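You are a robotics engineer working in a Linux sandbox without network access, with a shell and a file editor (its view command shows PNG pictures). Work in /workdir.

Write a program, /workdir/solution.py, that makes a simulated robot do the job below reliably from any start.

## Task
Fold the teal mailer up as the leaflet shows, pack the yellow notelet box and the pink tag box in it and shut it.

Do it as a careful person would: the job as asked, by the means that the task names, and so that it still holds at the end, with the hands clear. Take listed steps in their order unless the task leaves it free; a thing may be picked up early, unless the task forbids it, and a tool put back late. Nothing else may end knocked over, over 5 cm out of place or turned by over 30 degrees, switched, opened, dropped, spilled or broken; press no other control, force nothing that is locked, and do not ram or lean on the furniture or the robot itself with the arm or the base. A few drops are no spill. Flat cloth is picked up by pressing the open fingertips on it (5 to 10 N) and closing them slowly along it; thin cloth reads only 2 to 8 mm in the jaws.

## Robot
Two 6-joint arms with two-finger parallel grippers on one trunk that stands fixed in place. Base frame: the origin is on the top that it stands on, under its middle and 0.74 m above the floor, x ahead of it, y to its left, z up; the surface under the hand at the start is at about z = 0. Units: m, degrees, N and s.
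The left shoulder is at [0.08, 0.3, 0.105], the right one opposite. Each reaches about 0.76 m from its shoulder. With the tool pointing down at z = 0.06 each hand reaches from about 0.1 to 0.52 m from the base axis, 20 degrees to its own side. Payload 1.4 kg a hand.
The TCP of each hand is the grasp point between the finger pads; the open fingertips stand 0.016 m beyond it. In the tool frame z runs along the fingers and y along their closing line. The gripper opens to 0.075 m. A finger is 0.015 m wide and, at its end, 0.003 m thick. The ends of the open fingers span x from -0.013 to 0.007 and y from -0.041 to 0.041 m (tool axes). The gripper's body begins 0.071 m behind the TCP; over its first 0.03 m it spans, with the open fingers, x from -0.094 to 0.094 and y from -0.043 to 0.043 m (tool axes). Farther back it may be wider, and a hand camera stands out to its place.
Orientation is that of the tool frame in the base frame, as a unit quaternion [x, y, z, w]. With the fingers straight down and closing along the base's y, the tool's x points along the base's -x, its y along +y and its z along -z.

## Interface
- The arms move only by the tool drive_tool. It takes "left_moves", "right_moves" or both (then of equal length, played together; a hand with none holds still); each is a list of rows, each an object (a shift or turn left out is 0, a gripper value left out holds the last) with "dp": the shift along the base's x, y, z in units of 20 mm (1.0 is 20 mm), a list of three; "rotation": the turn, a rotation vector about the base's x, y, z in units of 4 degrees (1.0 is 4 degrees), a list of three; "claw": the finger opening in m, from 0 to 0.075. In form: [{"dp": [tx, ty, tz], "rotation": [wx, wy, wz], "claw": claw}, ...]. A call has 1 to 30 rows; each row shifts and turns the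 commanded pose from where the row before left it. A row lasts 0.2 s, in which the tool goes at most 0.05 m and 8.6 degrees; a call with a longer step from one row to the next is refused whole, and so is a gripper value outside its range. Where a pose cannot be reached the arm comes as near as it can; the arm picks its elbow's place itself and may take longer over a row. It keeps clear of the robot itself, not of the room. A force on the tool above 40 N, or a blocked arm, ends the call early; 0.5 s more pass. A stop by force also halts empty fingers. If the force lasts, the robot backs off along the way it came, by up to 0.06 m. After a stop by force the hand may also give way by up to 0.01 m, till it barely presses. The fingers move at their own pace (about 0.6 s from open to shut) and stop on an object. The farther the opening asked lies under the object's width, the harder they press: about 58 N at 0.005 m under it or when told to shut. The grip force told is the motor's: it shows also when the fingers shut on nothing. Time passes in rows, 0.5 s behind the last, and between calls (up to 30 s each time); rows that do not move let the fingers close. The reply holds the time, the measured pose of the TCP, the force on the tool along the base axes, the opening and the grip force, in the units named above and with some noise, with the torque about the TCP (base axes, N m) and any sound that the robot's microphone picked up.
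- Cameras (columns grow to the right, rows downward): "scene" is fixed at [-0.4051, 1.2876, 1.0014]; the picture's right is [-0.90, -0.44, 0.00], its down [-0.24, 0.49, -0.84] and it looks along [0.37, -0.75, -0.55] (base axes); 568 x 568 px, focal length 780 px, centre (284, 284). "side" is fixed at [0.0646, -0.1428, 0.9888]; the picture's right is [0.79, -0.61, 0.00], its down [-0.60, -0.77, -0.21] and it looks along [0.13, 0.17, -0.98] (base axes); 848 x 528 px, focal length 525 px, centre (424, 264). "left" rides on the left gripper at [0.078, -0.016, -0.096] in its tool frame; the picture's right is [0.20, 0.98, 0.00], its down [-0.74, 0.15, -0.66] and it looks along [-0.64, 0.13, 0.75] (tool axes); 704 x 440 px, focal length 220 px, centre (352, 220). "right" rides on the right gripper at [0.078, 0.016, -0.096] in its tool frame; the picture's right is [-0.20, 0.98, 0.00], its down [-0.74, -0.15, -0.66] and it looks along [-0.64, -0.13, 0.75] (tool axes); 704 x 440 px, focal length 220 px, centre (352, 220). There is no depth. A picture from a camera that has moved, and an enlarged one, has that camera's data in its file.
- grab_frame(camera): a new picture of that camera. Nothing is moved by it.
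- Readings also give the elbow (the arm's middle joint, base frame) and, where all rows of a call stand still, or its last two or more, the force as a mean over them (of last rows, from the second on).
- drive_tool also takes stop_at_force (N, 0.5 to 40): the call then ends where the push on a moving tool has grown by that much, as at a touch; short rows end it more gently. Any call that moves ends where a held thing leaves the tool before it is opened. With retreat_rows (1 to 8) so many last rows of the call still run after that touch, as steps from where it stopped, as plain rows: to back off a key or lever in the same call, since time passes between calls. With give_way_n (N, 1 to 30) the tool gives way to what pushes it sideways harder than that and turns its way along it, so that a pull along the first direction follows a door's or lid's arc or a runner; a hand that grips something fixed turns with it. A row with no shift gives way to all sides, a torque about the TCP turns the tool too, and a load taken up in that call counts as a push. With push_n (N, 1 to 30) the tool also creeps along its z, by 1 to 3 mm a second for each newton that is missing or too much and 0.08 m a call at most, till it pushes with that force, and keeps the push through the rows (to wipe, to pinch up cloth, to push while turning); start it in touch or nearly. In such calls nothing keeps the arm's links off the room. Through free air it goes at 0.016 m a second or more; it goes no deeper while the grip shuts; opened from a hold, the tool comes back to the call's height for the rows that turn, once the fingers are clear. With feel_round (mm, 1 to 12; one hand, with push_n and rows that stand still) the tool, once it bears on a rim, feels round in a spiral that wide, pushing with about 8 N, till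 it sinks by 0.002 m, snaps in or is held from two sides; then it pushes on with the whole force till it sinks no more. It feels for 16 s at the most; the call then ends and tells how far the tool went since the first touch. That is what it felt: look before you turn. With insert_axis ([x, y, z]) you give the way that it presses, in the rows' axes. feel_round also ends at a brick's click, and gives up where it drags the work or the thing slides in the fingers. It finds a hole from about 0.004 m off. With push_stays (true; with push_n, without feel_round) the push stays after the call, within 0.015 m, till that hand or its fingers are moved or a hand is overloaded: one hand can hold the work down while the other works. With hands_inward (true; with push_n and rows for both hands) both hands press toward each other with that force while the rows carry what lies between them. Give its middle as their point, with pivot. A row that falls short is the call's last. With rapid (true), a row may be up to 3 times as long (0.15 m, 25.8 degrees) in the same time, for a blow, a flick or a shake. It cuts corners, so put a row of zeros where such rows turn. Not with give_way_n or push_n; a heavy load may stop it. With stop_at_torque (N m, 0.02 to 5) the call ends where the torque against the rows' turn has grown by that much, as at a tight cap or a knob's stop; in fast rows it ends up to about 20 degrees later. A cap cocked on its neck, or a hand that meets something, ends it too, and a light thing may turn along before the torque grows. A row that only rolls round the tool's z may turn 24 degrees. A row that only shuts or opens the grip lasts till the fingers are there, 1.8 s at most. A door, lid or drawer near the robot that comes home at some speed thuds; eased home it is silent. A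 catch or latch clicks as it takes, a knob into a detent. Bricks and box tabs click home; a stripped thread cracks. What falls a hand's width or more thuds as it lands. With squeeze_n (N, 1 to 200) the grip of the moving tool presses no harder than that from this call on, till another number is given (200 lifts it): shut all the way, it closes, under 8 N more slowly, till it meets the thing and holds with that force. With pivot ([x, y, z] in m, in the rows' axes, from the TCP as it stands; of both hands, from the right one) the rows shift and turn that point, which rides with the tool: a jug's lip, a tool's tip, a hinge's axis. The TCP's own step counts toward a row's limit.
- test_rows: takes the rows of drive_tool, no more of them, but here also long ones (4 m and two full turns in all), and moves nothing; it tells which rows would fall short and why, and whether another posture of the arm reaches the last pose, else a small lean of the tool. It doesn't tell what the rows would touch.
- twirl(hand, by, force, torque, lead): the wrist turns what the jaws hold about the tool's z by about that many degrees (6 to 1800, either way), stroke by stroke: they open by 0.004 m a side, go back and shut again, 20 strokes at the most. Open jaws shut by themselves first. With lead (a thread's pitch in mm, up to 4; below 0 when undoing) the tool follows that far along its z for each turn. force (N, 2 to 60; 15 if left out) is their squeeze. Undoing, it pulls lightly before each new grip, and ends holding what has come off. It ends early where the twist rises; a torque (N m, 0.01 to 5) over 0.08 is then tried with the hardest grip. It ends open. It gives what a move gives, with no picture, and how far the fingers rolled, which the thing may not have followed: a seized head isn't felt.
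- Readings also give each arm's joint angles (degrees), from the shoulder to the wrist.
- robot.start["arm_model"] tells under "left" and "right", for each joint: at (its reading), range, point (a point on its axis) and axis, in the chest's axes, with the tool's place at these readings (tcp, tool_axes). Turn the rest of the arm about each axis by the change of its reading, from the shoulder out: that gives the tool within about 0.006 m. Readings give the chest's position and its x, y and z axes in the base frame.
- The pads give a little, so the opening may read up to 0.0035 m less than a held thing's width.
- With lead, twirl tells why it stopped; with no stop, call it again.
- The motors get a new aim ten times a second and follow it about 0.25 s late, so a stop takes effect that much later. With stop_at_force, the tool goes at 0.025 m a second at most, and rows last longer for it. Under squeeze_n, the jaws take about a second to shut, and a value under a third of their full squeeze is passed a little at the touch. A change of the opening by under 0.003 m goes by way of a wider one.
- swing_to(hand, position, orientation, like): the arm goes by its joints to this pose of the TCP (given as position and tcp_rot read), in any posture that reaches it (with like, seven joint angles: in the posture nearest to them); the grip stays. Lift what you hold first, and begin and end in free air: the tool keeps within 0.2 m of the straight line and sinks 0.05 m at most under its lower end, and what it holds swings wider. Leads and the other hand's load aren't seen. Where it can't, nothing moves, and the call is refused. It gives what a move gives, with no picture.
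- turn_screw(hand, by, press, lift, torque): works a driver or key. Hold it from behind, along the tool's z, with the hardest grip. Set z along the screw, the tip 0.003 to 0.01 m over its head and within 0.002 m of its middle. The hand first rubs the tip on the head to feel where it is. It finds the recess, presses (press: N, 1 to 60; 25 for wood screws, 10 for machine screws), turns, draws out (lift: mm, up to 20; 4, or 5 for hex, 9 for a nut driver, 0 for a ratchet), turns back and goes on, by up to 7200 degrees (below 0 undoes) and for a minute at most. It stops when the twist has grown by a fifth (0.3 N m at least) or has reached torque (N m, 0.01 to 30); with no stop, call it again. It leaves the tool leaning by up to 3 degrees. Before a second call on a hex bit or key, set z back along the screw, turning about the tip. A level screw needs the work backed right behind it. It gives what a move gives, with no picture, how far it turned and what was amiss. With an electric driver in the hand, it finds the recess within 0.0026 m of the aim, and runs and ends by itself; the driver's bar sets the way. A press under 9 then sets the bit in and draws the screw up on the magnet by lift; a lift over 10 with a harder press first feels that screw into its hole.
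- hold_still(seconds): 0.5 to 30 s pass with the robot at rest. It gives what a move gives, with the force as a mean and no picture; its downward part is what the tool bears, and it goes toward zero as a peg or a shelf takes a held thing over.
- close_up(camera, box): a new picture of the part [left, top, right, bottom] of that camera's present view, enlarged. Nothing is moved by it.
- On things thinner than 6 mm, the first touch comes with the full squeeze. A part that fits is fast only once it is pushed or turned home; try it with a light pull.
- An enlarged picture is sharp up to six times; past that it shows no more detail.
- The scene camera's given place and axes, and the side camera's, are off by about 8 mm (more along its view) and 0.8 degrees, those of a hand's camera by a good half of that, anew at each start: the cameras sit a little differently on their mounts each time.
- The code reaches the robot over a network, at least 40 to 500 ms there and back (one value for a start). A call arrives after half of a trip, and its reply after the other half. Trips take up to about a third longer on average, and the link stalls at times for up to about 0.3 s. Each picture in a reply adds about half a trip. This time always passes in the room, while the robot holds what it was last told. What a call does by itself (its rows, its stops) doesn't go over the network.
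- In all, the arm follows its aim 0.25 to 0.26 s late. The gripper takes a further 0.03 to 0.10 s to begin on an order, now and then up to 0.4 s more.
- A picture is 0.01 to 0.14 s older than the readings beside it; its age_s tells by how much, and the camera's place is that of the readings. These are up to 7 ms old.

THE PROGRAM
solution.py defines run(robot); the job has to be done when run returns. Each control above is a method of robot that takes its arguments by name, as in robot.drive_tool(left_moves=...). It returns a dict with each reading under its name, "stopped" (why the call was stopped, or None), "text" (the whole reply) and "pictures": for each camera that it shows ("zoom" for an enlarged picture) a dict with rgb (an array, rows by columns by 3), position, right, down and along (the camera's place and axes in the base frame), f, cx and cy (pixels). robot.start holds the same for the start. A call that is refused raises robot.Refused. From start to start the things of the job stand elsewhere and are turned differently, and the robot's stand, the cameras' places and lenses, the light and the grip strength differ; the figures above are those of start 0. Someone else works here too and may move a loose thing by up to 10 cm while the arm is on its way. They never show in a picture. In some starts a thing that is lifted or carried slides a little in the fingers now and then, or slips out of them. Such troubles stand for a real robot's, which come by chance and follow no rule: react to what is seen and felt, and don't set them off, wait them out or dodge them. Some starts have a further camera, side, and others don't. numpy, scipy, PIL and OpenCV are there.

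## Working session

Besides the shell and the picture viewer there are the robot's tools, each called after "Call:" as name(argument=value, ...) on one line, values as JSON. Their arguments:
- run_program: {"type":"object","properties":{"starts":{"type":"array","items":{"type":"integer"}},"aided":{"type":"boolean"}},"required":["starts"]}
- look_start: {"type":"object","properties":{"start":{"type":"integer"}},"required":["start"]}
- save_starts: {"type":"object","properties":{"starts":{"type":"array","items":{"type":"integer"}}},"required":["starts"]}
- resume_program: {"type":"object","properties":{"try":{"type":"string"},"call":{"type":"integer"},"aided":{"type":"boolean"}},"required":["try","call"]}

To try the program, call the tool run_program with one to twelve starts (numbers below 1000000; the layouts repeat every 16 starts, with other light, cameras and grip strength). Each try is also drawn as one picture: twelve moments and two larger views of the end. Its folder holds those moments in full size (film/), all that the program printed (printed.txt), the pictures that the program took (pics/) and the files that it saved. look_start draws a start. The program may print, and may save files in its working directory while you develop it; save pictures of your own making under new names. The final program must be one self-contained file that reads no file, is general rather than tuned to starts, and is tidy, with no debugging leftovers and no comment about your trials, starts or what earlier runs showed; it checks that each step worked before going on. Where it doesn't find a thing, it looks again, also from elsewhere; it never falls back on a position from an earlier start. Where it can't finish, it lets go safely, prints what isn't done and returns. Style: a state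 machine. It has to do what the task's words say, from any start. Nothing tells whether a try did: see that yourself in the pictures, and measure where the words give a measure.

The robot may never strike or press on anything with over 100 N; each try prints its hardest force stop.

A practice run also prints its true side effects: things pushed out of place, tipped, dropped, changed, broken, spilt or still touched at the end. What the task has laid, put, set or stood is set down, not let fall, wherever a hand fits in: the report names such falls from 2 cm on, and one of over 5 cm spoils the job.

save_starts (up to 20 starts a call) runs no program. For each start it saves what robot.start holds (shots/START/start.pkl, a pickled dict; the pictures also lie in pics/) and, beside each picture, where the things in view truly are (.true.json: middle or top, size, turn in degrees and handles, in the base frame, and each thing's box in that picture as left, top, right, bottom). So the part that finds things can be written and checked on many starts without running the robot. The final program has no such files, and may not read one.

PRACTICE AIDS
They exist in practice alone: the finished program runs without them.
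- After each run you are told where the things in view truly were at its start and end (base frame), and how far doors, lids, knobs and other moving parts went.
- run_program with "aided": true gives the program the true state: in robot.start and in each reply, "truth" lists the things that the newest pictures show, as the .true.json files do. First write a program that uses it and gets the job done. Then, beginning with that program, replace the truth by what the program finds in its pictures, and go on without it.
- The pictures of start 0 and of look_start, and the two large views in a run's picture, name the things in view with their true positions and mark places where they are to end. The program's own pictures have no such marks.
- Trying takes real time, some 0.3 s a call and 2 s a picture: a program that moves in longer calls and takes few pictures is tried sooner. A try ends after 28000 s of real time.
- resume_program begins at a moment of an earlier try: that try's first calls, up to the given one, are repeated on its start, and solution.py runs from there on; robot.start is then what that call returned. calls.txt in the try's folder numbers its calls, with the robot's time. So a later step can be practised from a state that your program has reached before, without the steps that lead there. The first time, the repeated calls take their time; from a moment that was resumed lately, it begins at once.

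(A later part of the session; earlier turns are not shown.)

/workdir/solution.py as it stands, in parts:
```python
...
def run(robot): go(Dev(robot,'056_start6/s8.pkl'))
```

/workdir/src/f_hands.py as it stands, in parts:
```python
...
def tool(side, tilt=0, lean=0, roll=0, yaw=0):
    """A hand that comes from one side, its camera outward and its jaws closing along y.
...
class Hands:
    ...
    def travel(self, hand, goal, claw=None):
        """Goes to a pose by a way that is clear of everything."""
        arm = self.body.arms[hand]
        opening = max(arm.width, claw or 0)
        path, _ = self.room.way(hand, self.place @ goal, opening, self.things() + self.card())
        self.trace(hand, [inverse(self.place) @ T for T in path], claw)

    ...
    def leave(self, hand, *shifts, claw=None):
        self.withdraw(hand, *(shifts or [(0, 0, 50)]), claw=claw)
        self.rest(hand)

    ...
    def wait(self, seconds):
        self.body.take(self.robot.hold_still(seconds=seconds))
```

```bash
cd /workdir; cat src/i_pack.py src/j_lid.py solution.py job.py lab.py
```

```text
# ---------------------------------------------------------------- the two boxes

BOXES = {"yellow notelet box": np.array([100, 56, 17]) * MM, "pink tag box": np.array([85, 46, 17]) * MM}
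GRASP_FORCE = 25.0


def box_plate(name, T):
    size = BOXES[name]
    return T, np.array([(1, 1), (-1, 1), (-1, -1), (1, -1)]) * size[:2] / 2, size[2]


class Packing(Sides):
    """Picks the boxes up across their width and sets them down."""

    def move_plan(self, name, goals):
        """The roomiest hand, grasp and goal for taking a box from where it lies to one of the goals."""
        lies = self.room.plates[name][0]
        plates = [plate for other, plate in self.room.plates.items() if other not in BOXES] + self.card(names=TALL)
        half_turn = pose(R=turn(EZ, 180))

        def room(hand, T, opening):
            stances = self.room.stances(hand, [T, shifted(T, 0.075 * EZ)], opening)
            return self.room.gap(stances, plates, [self.room.now(partner(hand))])

        plans = []
        for hand in HANDS:
            for tilt in (10, 0, 20, 32):
                G = at((0, 0, 4), tool(1, tilt))
                start, first = best_of([lies, lies @ half_turn], lambda T: room(hand, T @ G, WIDE))
                if first > 0:
                    goal, second = best_of([T for goal in goals for T in (goal, goal @ half_turn)],
                                           lambda T: room(hand, T @ G, BOXES[name][1] + 0.008))
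                    plans.append((min(first, ROOMY) + min(second, ROOMY), min(first, second), hand, G, start, goal))
        if not plans:
            raise Trouble(f"the {name} is out of reach")
        return max(plans, key=lambda plan: plan[0])[1:]

    def move_box(self, name, goals):
        room, hand, G, start, goal = self.move_plan(name, goals)
        self.note(f"{hand} room {room * 1000:.0f} tilt {np.degrees(np.arccos(-G[2, 2])):.0f}")
        width = BOXES[name][1]
        taken, put = inverse(self.place) @ start @ G, inverse(self.place) @ goal @ G
        self.travel(hand, shifted(taken, 0.045 * EZ), WIDE)
        self.slide(hand, taken, speed=0.01, still=1)
        self.trace(hand, [taken] * 5, np.linspace(WIDE, width - 0.008, 5), still=2)
        self.note(f"grasp {self.body.arms[hand].width}", hand)
        del self.room.plates[name]
        self.slide(hand, shifted(taken, 0.085 * EZ))
        over = shifted(put, (0.09 - put[2, 3] + G[2, 3]) * EZ)
        _, corners, height = box_plate(name, goal)
        arm = self.body.arms[hand]
        arm.load = np.c_[carry(inverse(G), np.c_[0.85 * corners, [height / 2] * 4]), [0.6 * height] * 4]
        self.travel(hand, over)
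        arm.load = Arm.load
        self.note(f"over {self.body.arms[hand].width}", hand)
        self.slide(hand, shifted(put, 0.012 * EZ), speed=0.012)
        self.trace(hand, [shifted(put, z * MM * EZ) for z in (9, 6, 3, 1, -1, -2)], still=1)
        self.note("down", hand)
        self.room.plates[name] = box_plate(name, goal)
        self.leave(hand, (0, 0, 75 - 1000 * goal[2, 3]), claw=width + 0.009)

    def pack(self, name):
        height = CARD * MM + sum(size[2] for size in list(BOXES.values())[:list(BOXES).index(name)])
        self.move_box(name, [self.place @ pose((0, 0.001, height))])


# ---------------------------------------------------------------- the lid

AJAR = 40


def lid_pose(lean, wall=85):
    """Where the lid has gone from the flat blank when it leans forward by this angle from upright."""
    return panel_poses({"back wall": wall, "lid": lean + 90 - wall})["lid"]


def wing_grip(side, u=54, front=3.0, rear=0.0, s=50, way=25):
    """The jaws astride the lid's side, their tips at these heights (mm) over its outer face."""
    return shifted(grip_on(side * u, LID_FOLD + s, 90 - side * (90 - way), -side), (front + rear - CARD) / 2 * MM * EZ)


def ridge_grip(lean, tuck, r, s):
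    """The right hand astride the tuck flap's fold, its fingertips r and s (mm) from it: its pose and opening."""
    lid = lid_pose(lean)
    front = carry(lid @ about("tuck flap", tuck), np.array([15, TUCK_FOLD + r, 0]) * MM)
    rear = carry(lid, np.array([15, TUCK_FOLD - s, 0]) * MM)
    across = rear - front
    R = tool(1, 40, np.degrees(np.arctan2(across[2], across[1])))
    return at((front + rear) / 2 / MM, R), np.linalg.norm(across) - 0.002


def backstop(v, z=35):
    return at((18, v, z), tool(-1, 52, -8))


class Lid(Packing):
    """Folds the wings and the tuck flap and shuts the lid."""

    def hold_lid(self, side):
        """Pinches the upright lid across its flat wing. Returns the grip on the flat blank."""
        grip = wing_grip(side, 60)
        self.pinch(HAND_AT[side], panel_poses(self.folds)["lid"] @ grip)
        return grip

    def roll_wing(self, side, held):
        """One finger rolls the wing over, the other comes behind the lid, and they pinch the two together."""
        hand = HAND_AT[side]

        def lid():
            return self.here(partner(hand)) @ inverse(held)

        # the way out, the heights of the two fingertips, and the force inward and forward
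        stages = np.array([(110, -28, -28, 0, 0), (108, -4, -6, 0, 1), (106, 16, -4, 1, 4), (98, 27, -6, 2, 3),
                           (80, 31, -9, 3, 1), (60, 28, -11, 2, -1), (54, 15, -7, 0, -1), (54, 1.5, 1.5, 0, 0)])
        self.travel(hand, lid() @ wing_grip(side, *stages[0, :3]), 0.0)
        for first, last in ((0, 2), (2, 3), (3, 5), (5, 7)):
            steps, T = between(stages[first:last + 1], 4), lid()
            self.trace(hand, [T @ wing_grip(side, *step[:3]) for step in steps], (steps[:, 1] - steps[:, 2]) * MM,
                       np.c_[-side * steps[:, 3], np.zeros(len(steps)), steps[:, 4]] @ T[:3, :3].T)
            self.note(f"{last} {np.round(carry(inverse(lid()), self.tip(hand, -EY) * MM) / MM)}", hand)
        self.trace(hand, [lid() @ wing_grip(side)] * 2, [0, 0], still=1)
        self.note(f"width {self.body.arms[hand].width}", hand)
        self.folds[wing_name(side)] = 172
        return inverse(lid()) @ self.here(hand)

    def leave_lid(self, side):
        hand = HAND_AT[side]
        self.withdraw(hand, -100 * self.here(hand)[:3, 2], claw=0.04)

    def fold_wings(self):
        """Each hand holds the lid while the other folds its wing; then both bring the wings into the mailer."""
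        right = self.roll_wing(1, self.hold_lid(-1))
        self.leave_lid(-1)
        self.slide("right", lid_pose(-5) @ right, speed=0.004)
        grips = {"left": self.roll_wing(-1, right), "right": right}
        self.run({hand: [lid_pose(lean) @ G for lean in range(-5, AJAR + 1, 3)] for hand, G in grips.items()},
                 pushes={hand: -1.5 * EZ for hand in HANDS})
        self.folds["lid"] = AJAR + 5
        self.leave_lid(1)
        self.folds[wing_name(1)] = 100
        return grips["left"]

    def roll_tuck(self, held):
        """One finger rolls the tuck flap over until the jaws are astride its fold."""
        lid, R = lid_pose(AJAR), ridge_grip(AJAR, 115, 38, 42)[0][:3, :3]

        def moved():
            return self.here("left") @ inverse(lid @ held)

        def finger(angle, over=2):
            """Its pose, opening and force at an angle of the flap."""
            flap = lid @ about("tuck flap", angle)
            radius, claw, force = (np.interp(angle, (0, 15, 50, 75, 95, 116), values) for values in (
                (42, 42, 41, 39, 38, 38), (40, 46, 60, 66, 60, 44), (2, 7, 6, 4, 3, 2)))
            point = carry(flap, np.array([15, TUCK_FOLD + radius, -over]) * MM) / MM
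            return moved() @ at(point, R, -EY, claw * MM), claw * MM, force * flap[:3, 2]

        self.travel("right", finger(0, 25)[0], 0.04)
        self.slide("right", finger(0)[0], speed=0.008)
        angle = 0
        for _ in range(7):
            goal = min(angle + 32, 116)
            poses, claws, forces = zip(*[finger(a) for a in np.linspace(angle, goal, 7)[1:]])
            self.trace("right", poses, claws, forces)
            _, along, over = carry(inverse(moved() @ lid), self.tip("right", -EY) * MM) / MM
            angle = np.degrees(np.arctan2(over, along - TUCK_FOLD))
            self.note(f"tuck {angle:.0f} r {np.hypot(over, along - TUCK_FOLD):.0f}", "right")
            if goal == 116:
                break
        if angle < 90:
            raise Trouble("the tuck flap did not fold")
        hinge = carry(lid, LID_FOLD * MM * EY)
        shift = carry(moved(), hinge) - hinge
        self.place = self.place @ flat_pose(shift[0], shift[1], yaw_of(moved()))
        self.folds["tuck flap"] = 108
        self.leave_lid(-1)
        self.folds[wing_name(-1)] = 100

    def shut_lid(self):
        """Against the left hand behind the mailer, the right one steers the flap in and presses the lid home."""
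        self.travel("left", backstop(97, 45), 0.0)
        self.slide("left", backstop(81), speed=0.008)
        self.trace("left", [backstop(v) for v in (78, 75, 73, 71, 70, 70)], push=np.outer((0, 1, 2, 2, 3, 3), -EY))
        self.note("backed", "left")
        poses, claws = zip(*[ridge_grip(*step) for step in between(
            [(AJAR, 115, 38, 42), (52, 115, 38, 44), (62, 113, 36, 46), (68, 108, 30, 46), (75, 102, 23, 46)], 4)])
        self.trace("right", poses, claws, [(0, 2, -4)] * len(poses), still=1)
        self.note("entered", "right")
        self.withdraw("left", (0, 15, 0), (-50, 10, 50))
        # the height of the rear fingertip, the lean, the opening and the force
        steps = between([(76, 14, 46, 3), (72, 2, 58, 4), (66, -8, 58, 5), (60, -11, 58, 7), (59, -11, 58, 9)], 3)
        self.trace("right", [at((15, 0, z), tool(1, 40, lean), EY, claw * MM) for z, lean, claw, _ in steps],
                   steps[:, 2] * MM, np.outer(steps[:, 3], -EZ), still=1)
        self.note("pressed", "right")
        self.wait(15)
        self.withdraw("right", (0, 0, 50))
        self.folds.update({"lid": 95, "tuck flap": 85})
import sys; sys.path.insert(0,'/workdir')
from job import *
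def go(j):
  j.look(half=.14)
  for n in BOXES: j.room.plates.pop(n,None)
  G=j.fold_wings(); j.roll_tuck(G); j.shut_lid()
  j.look('off',half=.12); j.keep('s11.pkl')
  front=lambda v,z=35: at((-5,-v,z),tool(1,55,8)); back=lambda v,z=35: at((5,v,z),tool(-1,55,-8))
  j.travel('left',back(90,45),0.0); j.travel('right',front(90,45),0.0)
  V=(85,80,76,73,70,68,66,64,63,63); f=np.interp(V,(63,72),(5,0))
  j.run({'left':[back(v) for v in V],'right':[front(v) for v in V]},pushes={'left':np.outer(f,-EY),'right':np.outer(f,EY)},still=1)
  j.snap(.12); j.note('squeezed','right'); j.wait(20)
  j.run({'left':[back(v) for v in (66,72,80,90)],'right':[front(v) for v in (66,72,80,90)]})
  for h in HANDS: j.leave(h)
  j.wait(10); j.look('later',half=.12)
def run(robot): go(Dev(robot,'056_start6/s8.pkl'))
from lab import *
Base=[c for c in (globals().get(n) for n in ('Lid','Packing','Sides','Walls')) if c][0]
class Dev(Base):
    def __init__(s,robot,state=None):
        if state is None: super().__init__(robot); s.fixed={k:v for k,v in robot.start['pictures'].items() if k not in HANDS}; s.T={}
        else:
            S=pickle.load(open(state if state.startswith('/') else f'/workdir/runs/{state}','rb')); b,S=restore(robot,S)
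            s.robot=robot; s.body=b; s.room=Room(b); s.fixed=b.fixed; s.place=S.get('B',np.eye(4)); s.folds=S.get('folds',{n:0. for n in PANELS}); s.room.plates=S.get('plates',{}); s.T=S.get('T',{})
        take=s.body.take
        def spy(r):
            odd={k:v for k,v in r.items() if not k.startswith(('left','right','chest')) and k not in ('clock','text','stopped','pictures','truth','stops so far')}
            if odd: print('   ',f"{r['clock']:.0f}s",odd)
            elif 'click' in r['text'] or 'thud' in r['text']: print('   ',[l for l in r['text'].split('\n') if 'click' in l or 'thud' in l])
            return take(r)
        s.body.take=spy
        s.cam='side' if 'side' in s.fixed else 'scene'; s.grab(robot.start)
    def grab(s,reply):
        T=truth(reply); s.T.update(T); s.seen=set(T)
        if 'mailer' in T:
            m=T['mailer']; y0=np.radians(m['yaw']); s.tilt=m['tilt']; y=y0
            P=[(PANELS[k].pivot[:2],T[k]['pivot'][:2]) for k in ('front wall','back wall','left outer wall','right outer wall') if k in T]+[((0,0),m['centre'][:2])]
            if len(P)>2 and m['tilt']<2:
                a,c=np.array(P).transpose(1,0,2); a0=a-a.mean(0); c0=c-c.mean(0)
                y=np.arctan2((a0[:,0]*c0[:,1]-a0[:,1]*c0[:,0]).sum(),(a0*c0).sum()); y=y0+np.clip((y-y0+np.pi)%(2*np.pi)-np.pi,-.009,.009)
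            s.Bt=flat_pose(*m['centre'][:2],y)
    def true_folds(s): return {k:v['now'] for k,v in s.T.items() if 'now' in v and k in s.seen}
    def snap(s,half=0.16,p=(0,0,0.04),cam=None):
        cam=cam or s.cam; c=s.fixed[cam]; X=carry(inverse(camera_pose(c)),carry(s.place,p)); u,v=project(c,X); h=c['f']*half/X[2]; H,W=c['rgb'].shape[:2]
        r=s.robot.close_up(camera=cam,box=[max(0,int(u-h*1.2)),max(0,int(v-h)),min(W,int(u+h*1.2)),min(H,int(v+h))]); s.grab(r)
    def look(s,t='look',**k):
        s.snap(**k); s.note(t,fresh=False); s.sync()
    def sync(s):
        s.place=s.Bt; s.folds.update(s.true_folds())
        for n in ('yellow notelet box','pink tag box'):
            if n in s.T: t=s.T[n]; s.room.plates[n]=(flat_pose(*t['centre'][:2],np.radians(t['yaw'])),np.array([[1,1],[-1,1],[-1,-1],[1,-1]])*t['size'][:2]/2,0.017)
        if 'mailer leaflet' in s.T:
            t=s.T['mailer leaflet']; w,d,h=t['size']
            s.room.plates['leaflet']=(flat_pose(*t['centre'][:2],np.radians(t['yaw']))@pose((0,0,h/2),turn(EX,np.degrees(np.arctan2(h,d)))),np.array([[1,1],[-1,1],[-1,-1],[1,-1]])*[w/2,np.hypot(d,h)/2],0.004)
    def note(s,t,h=None,fresh=True):
        if fresh: s.grab(s.body.reply)
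        d=inverse(s.place)@s.Bt
        f={''.join(w[0] for w in k.split())+('t' if k.endswith('top') else 'g' if k.endswith('wing') else ''):round(v) for k,v in s.true_folds().items() if abs(v)>2.5}
        f={k:v for k,v in f.items() if getattr(s,'last',{}).get(k)!=v or not fresh}; s.last={**getattr(s,'last',{}),**f}
        print(f"{s.body.reply['clock']:.0f}s",t,'|',' '.join(f'{k}{v}' for k,v in f.items()),f'B {d[0,3]*1000:.0f},{d[1,3]*1000:.0f},{np.degrees(yaw_of(d)):.0f}'+(f' tilt{s.tilt}' if s.tilt else ''),*((np.round(s.tip(h)).astype(int),np.round(s.place[:3,:3].T@s.body.arms[h].force).astype(int)) if h else ()))
    def keep(s,name='state.pkl'):
        s.body.fixed=s.fixed; s.wait(0.5); keep(s.body,name,B=s.place,folds=s.folds,plates=s.room.plates,T=s.T); print('kept',name,s.body.reply['clock'])
    def steps(s,hand,poses,forces=None,claws=None,n=4,half=0.09,p=None,pics=True):
        for k in range(0,len(poses),n):
            s.trace(hand,poses[k:k+n],None if claws is None else claws[k:k+n],None if forces is None else forces[k:k+n]); s.grab(s.body.reply)
            want=(poses[min(k+n,len(poses))-1]@np.r_[TIP_POINT,1])[:3]*1000
            if pics: s.snap(half,p if p is not None else want/1000)
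            s.note(f'{k} {np.round(want).astype(int)}',hand,fresh=True if not pics else False) if False else (s.note(f'{k} {np.round(want).astype(int)}',hand))
import sys,pickle,glob,json,os
DEV=True
for f in sorted(glob.glob('/workdir/src/*.py')): exec(compile(open(f).read(),f,'exec'))
np.set_printoptions(suppress=True,linewidth=200,precision=1)
import vis
DOWN=np.diag([-1.,1,-1])
def aim(z,x):
    z=unit(z); x=unit(np.array(x,float)-z*np.dot(x,z)); return np.stack([x,np.cross(z,x),z],1)
def truth(reply): return {t['name'].replace('teal mailer','').strip() or 'mailer':t for t in reply['truth']}
def mailer_truth(reply):
    m=truth(reply)['mailer']; return flat_pose(*m['centre'][:2],np.radians(m['yaw']))
def angles(reply): return {k:v['now'] for k,v in truth(reply).items() if 'now' in v and abs(v['now'])>0.5}
def zoom(b,cam,P,half):
    c=b.fixed[cam]; X=carry(inverse(camera_pose(c)),P); u,v=project(c,X); h=c['f']*half/X[2]; H,W=c['rgb'].shape[:2]
    return b.robot.close_up(camera=cam,box=[max(0,int(u-h*1.2)),max(0,int(v-h)),min(W,int(u+h*1.2)),min(H,int(v+h))])['pictures']['zoom']
def views(b,h,B):
    arm=b.arms[h]; out=[]
    c=carry(B,(0,0.03,0)); d=unit((c-arm.foot)*[1,1,0]); s=np.cross(EZ,d)
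    for fw,sd,z,tilt,lean,roll in [(-.02,0,.13,10,0,0),(0,.04,.07,20,-15,70),(0,-.04,.07,20,15,-70),(.03,0,.05,8,0,20),(0,0,.06,50,0,85),(-.04,0,.06,15,25,0),(0,0,.06,50,0,-85),(0.02,0,.09,15,-25,-20)]:
        R=turn(s,-tilt)@turn(d,lean)@turn(EZ,roll)@aim(-EZ,-d)
        out.append(pose(c+fw*d+sd*s+z*EZ,R))
    return out
def calibrate(b,h,B):
    from scipy.optimize import least_squares
    arm=b.arms[h]; D=[]
    for k,V in enumerate(views(b,h,B)):
        if k==0: b.swing(h,V)
        else:
            why=b.follow({h:b.line(b.where(h),[V],0.03)},{h:0.0},{},1)
            if why: print(why); b.swing(h,b.where(h))
        c=b.picture(h); q,_=arm.solve(camera_pose(c)@inverse(arm.mount),arm.q)
        M,n,m,sd=vis.fit(c,inverse(arm.true_pose(q)@arm.true_mount())@B)
        if n<40: print('poor',k,n); continue
        D.append((q,arm.heading.copy(),B@inverse(M)@inverse(arm.mount)))
        def res(x):
            arm.error=ERROR_MEAN+x*ERROR_SPREAD
            return np.r_[np.concatenate([gap(arm.true_pose(q,s)@arm.true_mount()@inverse(arm.mount),T)/([0.0007]*3+[0.004]*3) for q,s,T in D]),x]
        o=least_squares(res,(arm.error-ERROR_MEAN)/ERROR_SPREAD); r=res(o.x)
    print(h,'cal rms mm',r[:-27].reshape(-1,6)[:,:3].std()*0.7,'off',np.degrees(arm.error[OFFSET]),arm.error[BASE]*1000,arm.error[MOUNT][:3]*1000)
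    return D
def keep(b,name,**extra):
    pickle.dump(dict(arms={h:a.__dict__ for h,a in b.arms.items()},fixed=b.fixed,**extra),open(name,'wb'))
def restore(robot,name):
    S=name if isinstance(name,dict) else pickle.load(open(name,'rb')); b=Body.__new__(Body); b.robot=robot; b.arms={}
    for h in HANDS: b.arms[h]=Arm.__new__(Arm); b.arms[h].__dict__.update(S['arms'][h])
    b.fixed=S['fixed']; b.clicks=0; b.reply=robot.start; return b,S
def fresh(robot):
    b=Body(robot); b.fixed={k:v for k,v in robot.start['pictures'].items() if k not in HANDS}; return b
TIPP=TIP_POINT
def sd(a): return np.sin(np.radians(a))
def cd(a): return np.cos(np.radians(a))
```

```bash
cd /workdir; cat vis.py dev.py rect.py off.py dry.py m.py top.py kc.sh d1.py; ls runs | tail -5; ls runs/066_start6 runs/066_start6/pics
```

```text
import json,numpy as np,cv2
from scipy.ndimage import map_coordinates
from dev import *
from rect import load,proj
HALF=np.array([(0,275.5),(50,275.5),(58.5,273.7),(66,268.8),(70.8,261),(72.5,252),(72.5,224),(77.5,224),(77.5,217.6),(125.7,200.3),(125.7,162.8),(113,142.8),(101.3,128.7),(91.3,121.7),(84.6,118.7),(77.5,117),(77.5,114.5),(85.3,114.5),(85.3,112.3),(112.3,110.3),(137,96.6),(137,63.9),(133,59.8),(85.3,59.5),(85.3,56.5),(93.6,57.8),(146.8,57.8),(146.8,53.5),(208.8,50.8),(208.8,-50.8),(146.8,-53.5),(146.8,-57.8),(93.6,-57.8),(85.3,-56.5),(85.3,-59.5),(133,-59.8),(137,-63.9),(137,-96.6),(112.3,-110.3),(85.3,-112.3),(85.3,-114.4),(10.7,-114.4),(7.6,-106.8),(0,-103.7)])/1000
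OUT=np.vstack([HALF,HALF[-2:0:-1]*[-1,1]])
def samples(step=0.004):
    P=[];N=[]
    for a,b in zip(OUT,np.roll(OUT,-1,0)):
        L=np.linalg.norm(b-a); t=(b-a)/L; n=np.array([-t[1],t[0]])
        if L<0.006: continue
        for s in np.arange(0.002,L-0.0015,step):
            p=a+t*s
            if 0.055<abs(p[1])<0.061 and abs(p[0])<0.139: continue
            if abs(p[0])>0.205 and 0.016<abs(p[1])<0.043: continue
            P.append(p);N.append(n)
    return np.c_[P,np.full(len(P),0.003)],np.c_[N,np.zeros(len(N))]
def teal(rgb):
    f=cv2.GaussianBlur(rgb.astype(np.float32),(0,0),0.7)
    return (f[...,1]-f[...,0])/(f[...,1]+f[...,0]+12), f.max(2)
def campose(c): return pose(c['position'],np.stack([c['right'],c['down'],c['along']],1))
def pj(c,X): return np.stack([c['cx']+c['f']*X[:,0]/X[:,2],c['cy']+c['f']*X[:,1]/X[:,2]],-1)
def fit(c,M,draw=None,ranges=(30,30,20,12,8,5,4,3)):
    """M: mailer in camera frame"""
    t,val=teal(c['rgb']);H,W=t.shape
    P,N=samples();M=M.copy()
    for rg in ranges:
        X=P@M[:3,:3].T+M[:3,3]; ok=X[:,2]>0.03
        X[~ok,2]=1
        q=pj(c,X); q2=pj(c,(P+np.cross(N,[0,0,1])*1e-3)@M[:3,:3].T+M[:3,3]); tg=q2-q; tg/=np.linalg.norm(tg,axis=1)[:,None]+1e-9
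        n=np.c_[-tg[:,1],tg[:,0]]; n*=np.sign(np.sum(n*(pj(c,(P+N*1e-3)@M[:3,:3].T+M[:3,3])-q),1))[:,None]
        s=np.arange(-rg-3,rg+3.1,0.5); S=q[:,None]+n[:,None]*s[None,:,None]
        v=map_coordinates(t,[S[...,1]-.5,S[...,0]-.5],order=1,cval=np.nan); b=map_coordinates(val,[S[...,1]-.5,S[...,0]-.5],order=1,cval=0)
        g=v[:,4:-8]-v[:,8:-4]; good=(v[:,:-12]>0.22)&(v[:,12:]<0.12)&(b[:,12:]>55); ss=s[6:-6]
        g=np.where(good,g,0); g=np.nan_to_num(g); k=np.argmax(g*np.exp(-0.5*(ss/rg)**2),1); ii=np.arange(len(k))
        ok&=g[ii,k]>0.1
        w=np.clip(g-0.5*g[ii,k][:,None],0,None)*(np.abs(ss[None]-ss[k][:,None])<=2); d=(w*ss).sum(1)/(w.sum(1)+1e-9)
        E=q+n*d[:,None]
        for it in range(5):
            X=P[ok]@M[:3,:3].T+M[:3,3]; r=np.sum((pj(c,X)-E[ok])*n[ok],1)
            a=np.c_[n[ok]*c['f']/X[:,2:],-np.sum(n[ok]*X[:,:2],1)*c['f']/X[:,2]**2]
            X0=np.array([0,0,0.15]); J=np.c_[a,np.cross(X-X0,a)]
            wt=1/(1+(r/max(0.6,rg/5))**2)
            A=J.T@(J*wt[:,None]); x=-np.linalg.solve(A+np.diag([1e4]*3+[1e2]*3),J.T@(r*wt))
            Rr=rv(x[3:]); M=pose(X0+Rr@(M[:3,3]-X0)+x[:3],Rr@M[:3,:3])
    if draw:
        im=np.ascontiguousarray(c['rgb'][:,:,::-1]).copy()
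        X=P@M[:3,:3].T+M[:3,3]
        for p,o,z in zip(pj(c,X),ok,X[:,2]):
            if z>0.03 and np.abs(p).max()<2000: cv2.circle(im,tuple(int(a) for a in p),1,(0,255,255) if o else (0,0,255),-1)
        cv2.imwrite(draw,im)
    return M,int((np.abs(r)<1).sum()),float(np.median(np.abs(r))),np.sqrt(np.diag(np.linalg.inv(A+np.eye(6))))
if __name__=='__main__':
    import pickle
    L=pickle.load(open('runs/004_start0/log.pkl','rb')); B=pose([0.135,0.119,0],Rz(-82.4))
    import glob; fs=[f for f in sorted(glob.glob('runs/004_start0/pics/*.png')) if '/000_' not in f and 'zoom' not in f]
    for tag,d in L:
        if tag=='move': mv=d
        if tag=='pic':
            h=list(d['cams'])[0]; c=load(fs.pop(0)); C=campose(c)
            M,n,m,sd=fit(c,np.linalg.inv(C)@B,f"v/f{d['n']}.png")
            T=T_of(mv[h+'_position'],mv[h+'_tcp_rot']); Tt=B@np.linalg.inv(M)@np.linalg.inv(C)@T
            print(d['n'],h,n,round(m,2),'tcp err',np.round((Tt-T)[:3,3]*1000,1),'rot',np.round(np.degrees(logR(Tt[:3,:3]@T[:3,:3].T)),1),'in tool',np.round(np.degrees(logR(T[:3,:3].T@Tt[:3,:3])),1),np.round(sd[:3]*1000,1),'cam',np.round((np.linalg.inv(T)@C)[:3,3]*1000,1))
import numpy as np, pickle, time
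from scipy.spatial.transform import Rotation as Rot
def T_of(p, q):
    T = np.eye(4); T[:3,:3] = Rot.from_quat(q).as_matrix(); T[:3,3] = p; return T
def rv(v): return Rot.from_rotvec(v).as_matrix()
def logR(R): return Rot.from_matrix(R).as_rotvec()
DOWN = np.diag([-1.,1,-1])
def Rz(d): return rv([0,0,np.radians(d)])
def Rx(d): return rv([np.radians(d),0,0])
def Ry(d): return rv([0,np.radians(d),0])
def pose(p,R):
    T=np.eye(4);T[:3,:3]=R;T[:3,3]=p;return T
class Dev:
    def __init__(s, robot):
        s.r = robot; s.last = robot.start; s.log = []
        s.cmd = {h: s.meas(h) for h in ('left','right')}
        s.log.append(('start', {k:v for k,v in robot.start.items() if k!='pictures'}))
    def meas(s,h): return T_of(s.last[h+'_position'], s.last[h+'_tcp_rot'])
    def rec(s,tag,r,extra=None):
        d={k:v for k,v in r.items() if k!='pictures'}
        d['cams']={c:{a:b for a,b in p.items() if a!='rgb'} for c,p in r.get('pictures',{}).items()}
        d['cmd']={h:T.copy() for h,T in s.cmd.items()}; d['extra']=extra; d['n']=len(s.log)
        s.log.append((tag,d))
    def save(s): pickle.dump(s.log,open('log.pkl','wb'))
    def go(s, speed=0.03, turn=7, claw={}, still=0, **kw):
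        goals={h:kw.pop(h) for h in ('left','right') if h in kw}
        n=1;D={}
        for h,T in goals.items():
            dp=T[:3,3]-s.cmd[h][:3,3]; dr=np.degrees(logR(T[:3,:3]@s.cmd[h][:3,:3].T)); D[h]=(dp,dr)
            n=max(n,int(np.ceil(np.linalg.norm(dp)/speed)),int(np.ceil(np.linalg.norm(dr)/turn)))
        rows={}
        for h,(dp,dr) in D.items():
            row={'dp':(dp/n/0.02).tolist(),'rotation':(dr/n/4).tolist()}
            if h in claw: row['claw']=claw[h]
            rows[h]=[row]*n+[{'dp':[0,0,0]}]*still; s.cmd[h]=goals[h].copy()
        for i in range(0,n+still,30):
            s.last=s.r.drive_tool(**{h+'_moves':v[i:i+30] for h,v in rows.items()},**kw)
            s.rec('move',s.last)
            if s.last['stopped']: print('stopped',s.last['stopped']); break
        return s.last
    def pic(s,cam):
        r=s.r.grab_frame(camera=cam); s.rec('pic',r); return r['pictures'][cam]
    def zoom(s,cam,P,half):
        c=s.r.start['pictures'][cam]; d=np.array(P)-c['position']
        z=d@c['along']; u=c['cx']+c['f']*(d@c['right'])/z; v=c['cy']+c['f']*(d@c['down'])/z; h=c['f']*half/z
        H,W=c['rgb'].shape[:2]
        r=s.r.close_up(camera=cam,box=[max(0,int(u-h)),max(0,int(v-h)),min(W,int(u+h)),min(H,int(v+h))]); s.rec('zoom',r); return r['pictures']['zoom']
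import json,numpy as np,cv2
from dev import *
def load(f):
    c=json.load(open(f[:-4]+'.json')); c={k:np.array(v) for k,v in c.items()}; c['rgb']=cv2.imread(f)[:,:,::-1]; return c
def proj(c,P):
    d=P-c['position']; z=d@c['along']; return np.stack([c['cx']+c['f']*(d@c['right'])/z,c['cy']+c['f']*(d@c['down'])/z],-1)
if __name__=='__main__':
    c0=np.array([0.135,0.119,0.003]); R=Rz(-82.4)
    S=3
    u,v=np.meshgrid(np.arange(-30*S,230*S)/S/1000,np.arange(290*S,-130*S,-1)/S/1000)
    P=c0+np.stack([u,v,0*u],-1)@R.T
    out=None
    for k in range(1,6):
        c=load(f'runs/004_start0/pics/00{k}_zoom.png'); q=proj(c,P).astype(np.float32)-0.5
        im=cv2.remap(np.ascontiguousarray(c['rgb']),q[...,0],q[...,1],cv2.INTER_CUBIC)
        m=(q[...,0]>3)&(q[...,0]<844)&(q[...,1]>3)&(q[...,1]<524)
        out=im if out is None else np.where(m[...,None],im,out)
    cv2.imwrite('v/rect.png',out[:,:,::-1])
"offline planning checks with a fake robot"
from job import *
class Fake:
    def __init__(s,n): s.start=pickle.load(open(f'shots/{n}/start.pkl','rb')); s.start['truth']=[t for c in ('scene','side','left','right') if os.path.exists(f'shots/{n}/pics/000_{c}.true.json') for t in json.load(open(f'shots/{n}/pics/000_{c}.true.json'))['things']]
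def make(n):
    j=Dev(Fake(n)); j.sync(); return j
if __name__=='__main__':
    import time
    for n in range(16):
        j=make(n); t=time.time(); print(n,end=' ')
        try: j.front_lift_plan()
        except Trouble as e: print(e)
        j.folds['front wall']=70; p=j.back_fold_plan(j.place); print('    back',round(p[0]*1000),p[1],round(time.time()-t,1))
def terms(j,S,plates=(),others=()):
    if S is None: return 'unreach'
    d=dict(slack=min(s.slack for s in S)*1e-3,table=min((s.true[FINGERS:,2]-s.true[FINGERS:,3]).min() for s in S),post=min(post_gap(b) for s in S for b in (s.true,s.told)),
      base=min(base_gap(b[:HAND],s.arm.foot*m) for s in S for b in (s.true,s.told) for m in (1,np.array([1,-1,1]))),upper=min(ball_gap(s.told[:HAND],s.told[UPPER_ARM])-.003 for s in S))
    if len(plates): d['card']=min(plate_gap(np.vstack([s.true for s in S]),*p) for p in plates)
    if others: d['arm']=min(s.gap_to(o) for s in S for o in others)
    return ' '.join(f'{k}{v*1000:.0f}' for k,v in d.items() if v<0.02) or 'ok'
def climb(f,x0,lo,hi,n=250,w=0.0,seed=0):
    "maximise f (m) with a small pull toward x0"
    rng=np.random.default_rng(seed); x0,lo,hi=(np.array(a,float) for a in (x0,lo,hi)); sc=lambda x:f(x)-w*np.abs((x-x0)/(hi-lo+1e-9)).mean()
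    x=x0.copy(); b=sc(x)
    for k in range(n):
        y=np.clip(x+rng.normal(size=len(x))*(hi-lo)*0.25*(1-k/n+.1)*(rng.random(len(x))<0.45),lo,hi).round(); s=sc(y)
        if s>b: x,b=y,s
    return x,round(f(x)*1000)
Wn=lambda *n:[k for k in PANELS if any(w in k for w in n)]
"dry run: kinematics only, prints tight gaps"
from off import *
import inspect
class F: start={'truth':[],'clock':0}
class Dry(Dev):
    LIM=0.010
    def run(s,paths,claws=None,pushes=None,still=0,leeway=0,point=TIP_POINT):
        who='/'.join(f.function for f in inspect.stack()[1:5] if f.function not in ('trace','<module>','slide'))
        for h,path in paths.items():
            arm=s.body.arms[h]; q=arm.q; worst={}
            for k,T in enumerate(path):
                q,miss=arm.reach(s.place@T,q)
                if miss>1e-3: print('   UNREACH',who,h,k); raise Trouble('reach')
                if claws and h in claws: c=np.atleast_1d(claws[h]); arm.claw=arm.width=float(c[min(k,len(c)-1)])
                f=np.zeros(3)
                if pushes and h in pushes: p=np.atleast_2d(pushes[h]); f=s.place[:3,:3]@p[min(k,len(p)-1)]
                S=Stance(arm,q,arm.width,f); o=s.room.now(partner(h))
                d=dict(slack=S.slack*2e-3,table=(S.true[FINGERS:,2]-S.true[FINGERS:,3]).min(),post=min(post_gap(b) for b in (S.true,S.told)),
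                  base=min(base_gap(b[:HAND],arm.foot*m) for b in (S.true,S.told) for m in (1,np.array([1,-1,1]))),upper=ball_gap(S.told[:HAND],S.told[UPPER_ARM])-.003,arm=S.gap_to(o)-.003)
                for n,p in s.room.plates.items(): d[n]=plate_gap(S.true,*p)
                for n,p in zip(PANELS,s.card()): 
                    d['P:'+n]=plate_gap(S.true[FINGERS:],*p)+.004
                    if s.fingers or 'travel' in who: d['f:'+n]=plate_gap(S.true[:FINGERS],*p)+.006
                for n,v in d.items():
                    if v<s.LIM and v<worst.get(n,(9,))[0]: worst[n]=(v,k)
            arm.q=q; arm.aim=q+arm.torques(q,f)/STIFFNESS
            if worst: print('  ',who,h,len(path),' '.join(f'{n}={v*1000:.0f}@{k}' for n,(v,k) in worst.items()))
    fingers=False
    def wait(s,t): pass
    def note(s,*a,**k):
        if "room" in a[0]: print(a[0])
    def look(s,*a,**k): pass
    def snap(s,*a,**k): pass
    def keep(s,*a,**k): pass
    def rest(s,h):
        arm=s.body.arms[h]
        if np.abs(gap(s.body.where(h),rest_pose(arm))).max()>0.03: s.travel(h,inverse(s.place)@rest_pose(arm))
def dry(state):
    j=Dry(F,state); return j
#!/usr/bin/env python3
# montage: m.py run [pattern] [cols] [width] [first] [last]
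import sys,glob
from PIL import Image,ImageDraw
run=glob.glob(f'runs/{sys.argv[1]}*')[0]; pat=sys.argv[2] if len(sys.argv)>2 else 'zoom'
cols=int(sys.argv[3]) if len(sys.argv)>3 else 3; w=int(sys.argv[4]) if len(sys.argv)>4 else 450
fs=sorted(glob.glob(f'{run}/film/*.png')) if pat=='film' else [f for f in sorted(glob.glob(f'{run}/pics/*.png')+glob.glob(f'{run}/*.jpg')) if any(p in f.split('/')[-1] for p in pat.split(',')) and '/000_' not in f]
if len(sys.argv)>5: fs=fs[int(sys.argv[5]):int(sys.argv[6]) if len(sys.argv)>6 else None]
ims=[]
for f in fs:
    im=Image.open(f).convert('RGB')
    if 'zoom' in f and im.width>im.height*1.3: m=(im.width-int(im.height*1.25))//2; im=im.crop((m,0,im.width-m,im.height))
    im=im.resize((w,int(im.height*w/im.width)),Image.LANCZOS); ImageDraw.Draw(im).text((3,3),f.split('/')[-1],fill=(255,255,0)); ims.append(im)
h=max(i.height for i in ims); W=Image.new('RGB',(w*min(cols,len(ims)),h*((len(ims)-1)//cols+1)))
for k,im in enumerate(ims): W.paste(im,((k%cols)*w,(k//cols)*h))
W.save('v/a.png'); print(len(ims),W.size)
import json,numpy as np,cv2,sys
from rect import load,proj
from vis import OUT
S=0.34
def one(s):
    x,y=np.meshgrid(np.arange(800,-300,-1/S)/1000,np.arange(700,-700,-1/S)/1000,indexing='ij')
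    P=np.stack([x,y,0*x],-1); out=None
    for cam in ('scene','side'):
        c=load(f'shots/{s}/pics/000_{cam}.png'); q=proj(c,P).astype(np.float32)-0.5
        im=cv2.remap(np.ascontiguousarray(c['rgb']),q[...,0],q[...,1],cv2.INTER_LINEAR); H,W=c['rgb'].shape[:2]
        m=(q[...,0]>1)&(q[...,0]<W-2)&(q[...,1]>1)&(q[...,1]<H-2)
        out=im if out is None else np.where(m[...,None],im,out)
    out=np.ascontiguousarray(out[:,:,::-1])
    px=lambda p:np.stack([(700-p[...,1]*1000)*S,(800-p[...,0]*1000)*S],-1).astype(np.int32)
    T={}
    for cam in ('scene','side','left','right'):
        for t in json.load(open(f'shots/{s}/pics/000_{cam}.true.json'))['things']: T[t['name']]=t
    def poly(t,pts,col):
        a=np.radians(t['yaw']); R=np.array([[np.cos(a),-np.sin(a)],[np.sin(a),np.cos(a)]]); cv2.polylines(out,[px(pts@R.T+t['centre'][:2])],True,col,1,cv2.LINE_AA)
    poly(T['teal mailer'],OUT,(255,255,0))
    for n in ('yellow notelet box','pink tag box','mailer leaflet'):
        if n in T: poly(T[n],np.array([[1,1],[1,-1],[-1,-1],[-1,1]])*T[n]['size'][:2]/2,(0,0,255))
    for p in ((0,0),(.06,.3),(.06,-.3)): cv2.circle(out,tuple(px(np.array(p)).tolist()),int(50*S),(0,255,0),1)
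    cv2.putText(out,str(s),(5,20),0,0.7,(0,255,255),2); return out
ims=[one(int(s)) for s in sys.argv[1:]]
ims+=[ims[0]*0]*(9-len(ims))
cv2.imwrite('v/a.png',np.vstack([np.hstack(ims[k:k+3]) for k in (0,3,6)]))
#!/bin/bash
# kept states of a run with their call numbers
d=$(ls -d runs/$1*); grep kept $d/printed.txt | while read a n t; do awk -v t=$t -v n=$n '$4=="hold_still" && ($2-t)^2<0.05 {print n,$1}' $d/calls.txt; done | tr '\n' ';'; echo
from dry import *
import sys,solution
solution.go(dry(sys.argv[1]))
062_start6
063_start6
064_start6
065_start6
066_start6
runs/066_start6:
calls.txt
film
film.png
pics
printed.txt
s11.pkl
solution.py

runs/066_start6/pics:
246_zoom.json
246_zoom.png
285_zoom.json
285_zoom.png
290_zoom.json
290_zoom.png
301_zoom.json
301_zoom.png
```

View /workdir/runs/066_start6/film.png

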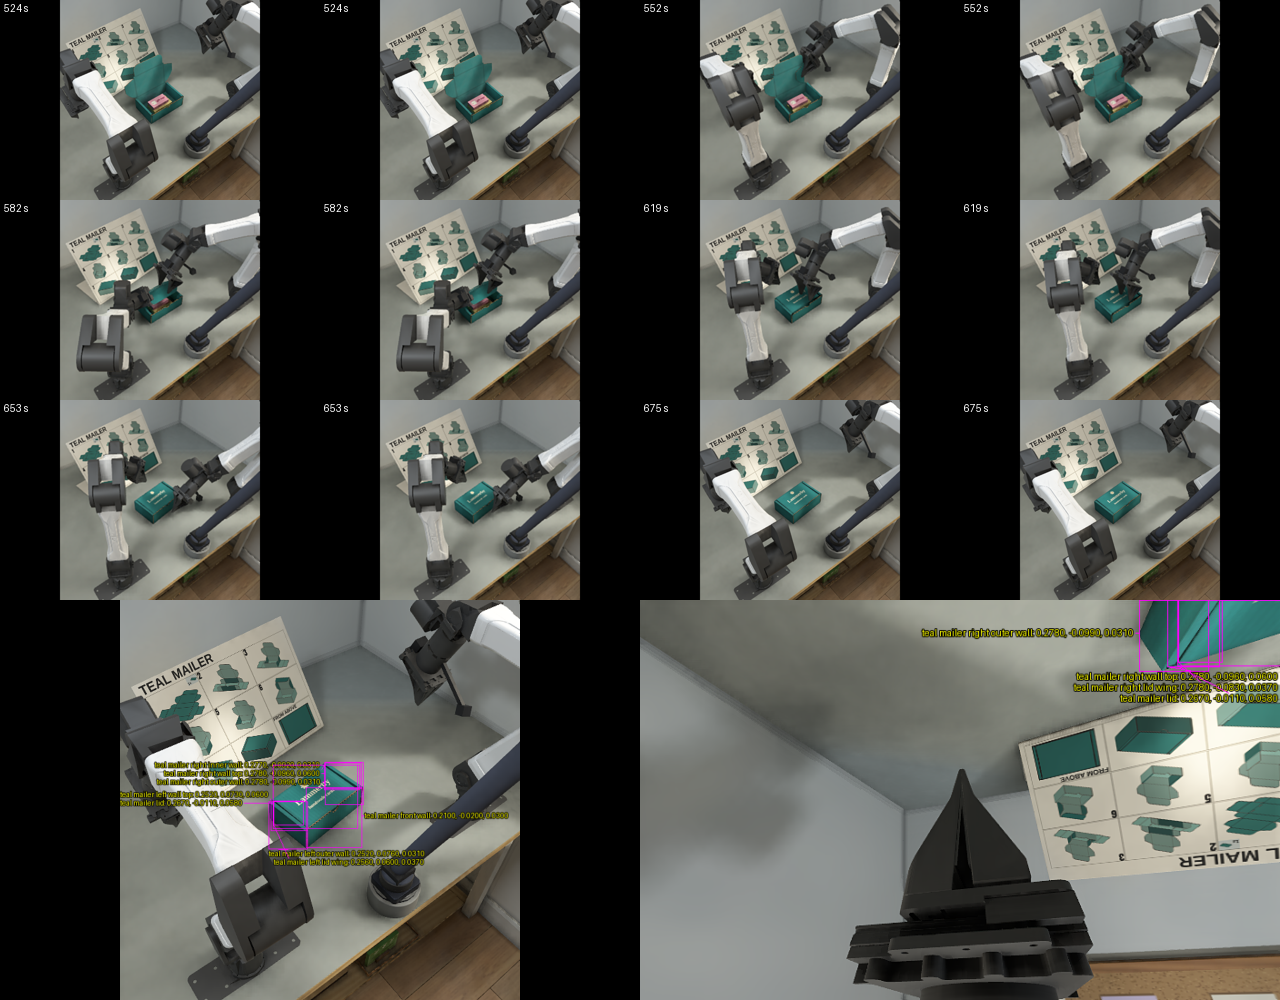

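```bash
cd /workdir; cat >> src/j_lid.py <<'EOF'

    def square_up(self):
        """Presses the front and back walls toward each other until they stay upright."""
        def finger(end, v, z=35):
            return at((5 * end, v * end, z), tool(-end, 55, -8 * end))

        def both(steps):
            return {HAND_AT[-end]: [finger(end, v) for v in steps] for end in ENDS}

        for end in (1, -1):
            self.travel(HAND_AT[-end], finger(end, 90, 45), 0.0)
        steps = 85, 80, 76, 73, 70, 68, 66, 64, 63, 63
        force = np.interp(steps, (63, 72), (5, 0))
        self.run(both(steps), pushes={HAND_AT[-end]: np.outer(force, -end * EY) for end in ENDS}, still=1)
        self.wait(20)
        self.run(both((66, 72, 80, 90)))
        for hand in HANDS:
            self.leave(hand)
EOF
python3 top.py 0 1 2 3 6 11 12 10; cp v/a.png v/A.png; python3 top.py 4 5 7 8 9 13 14 15; cp v/a.png v/B.png
```

```text
(no output)
```

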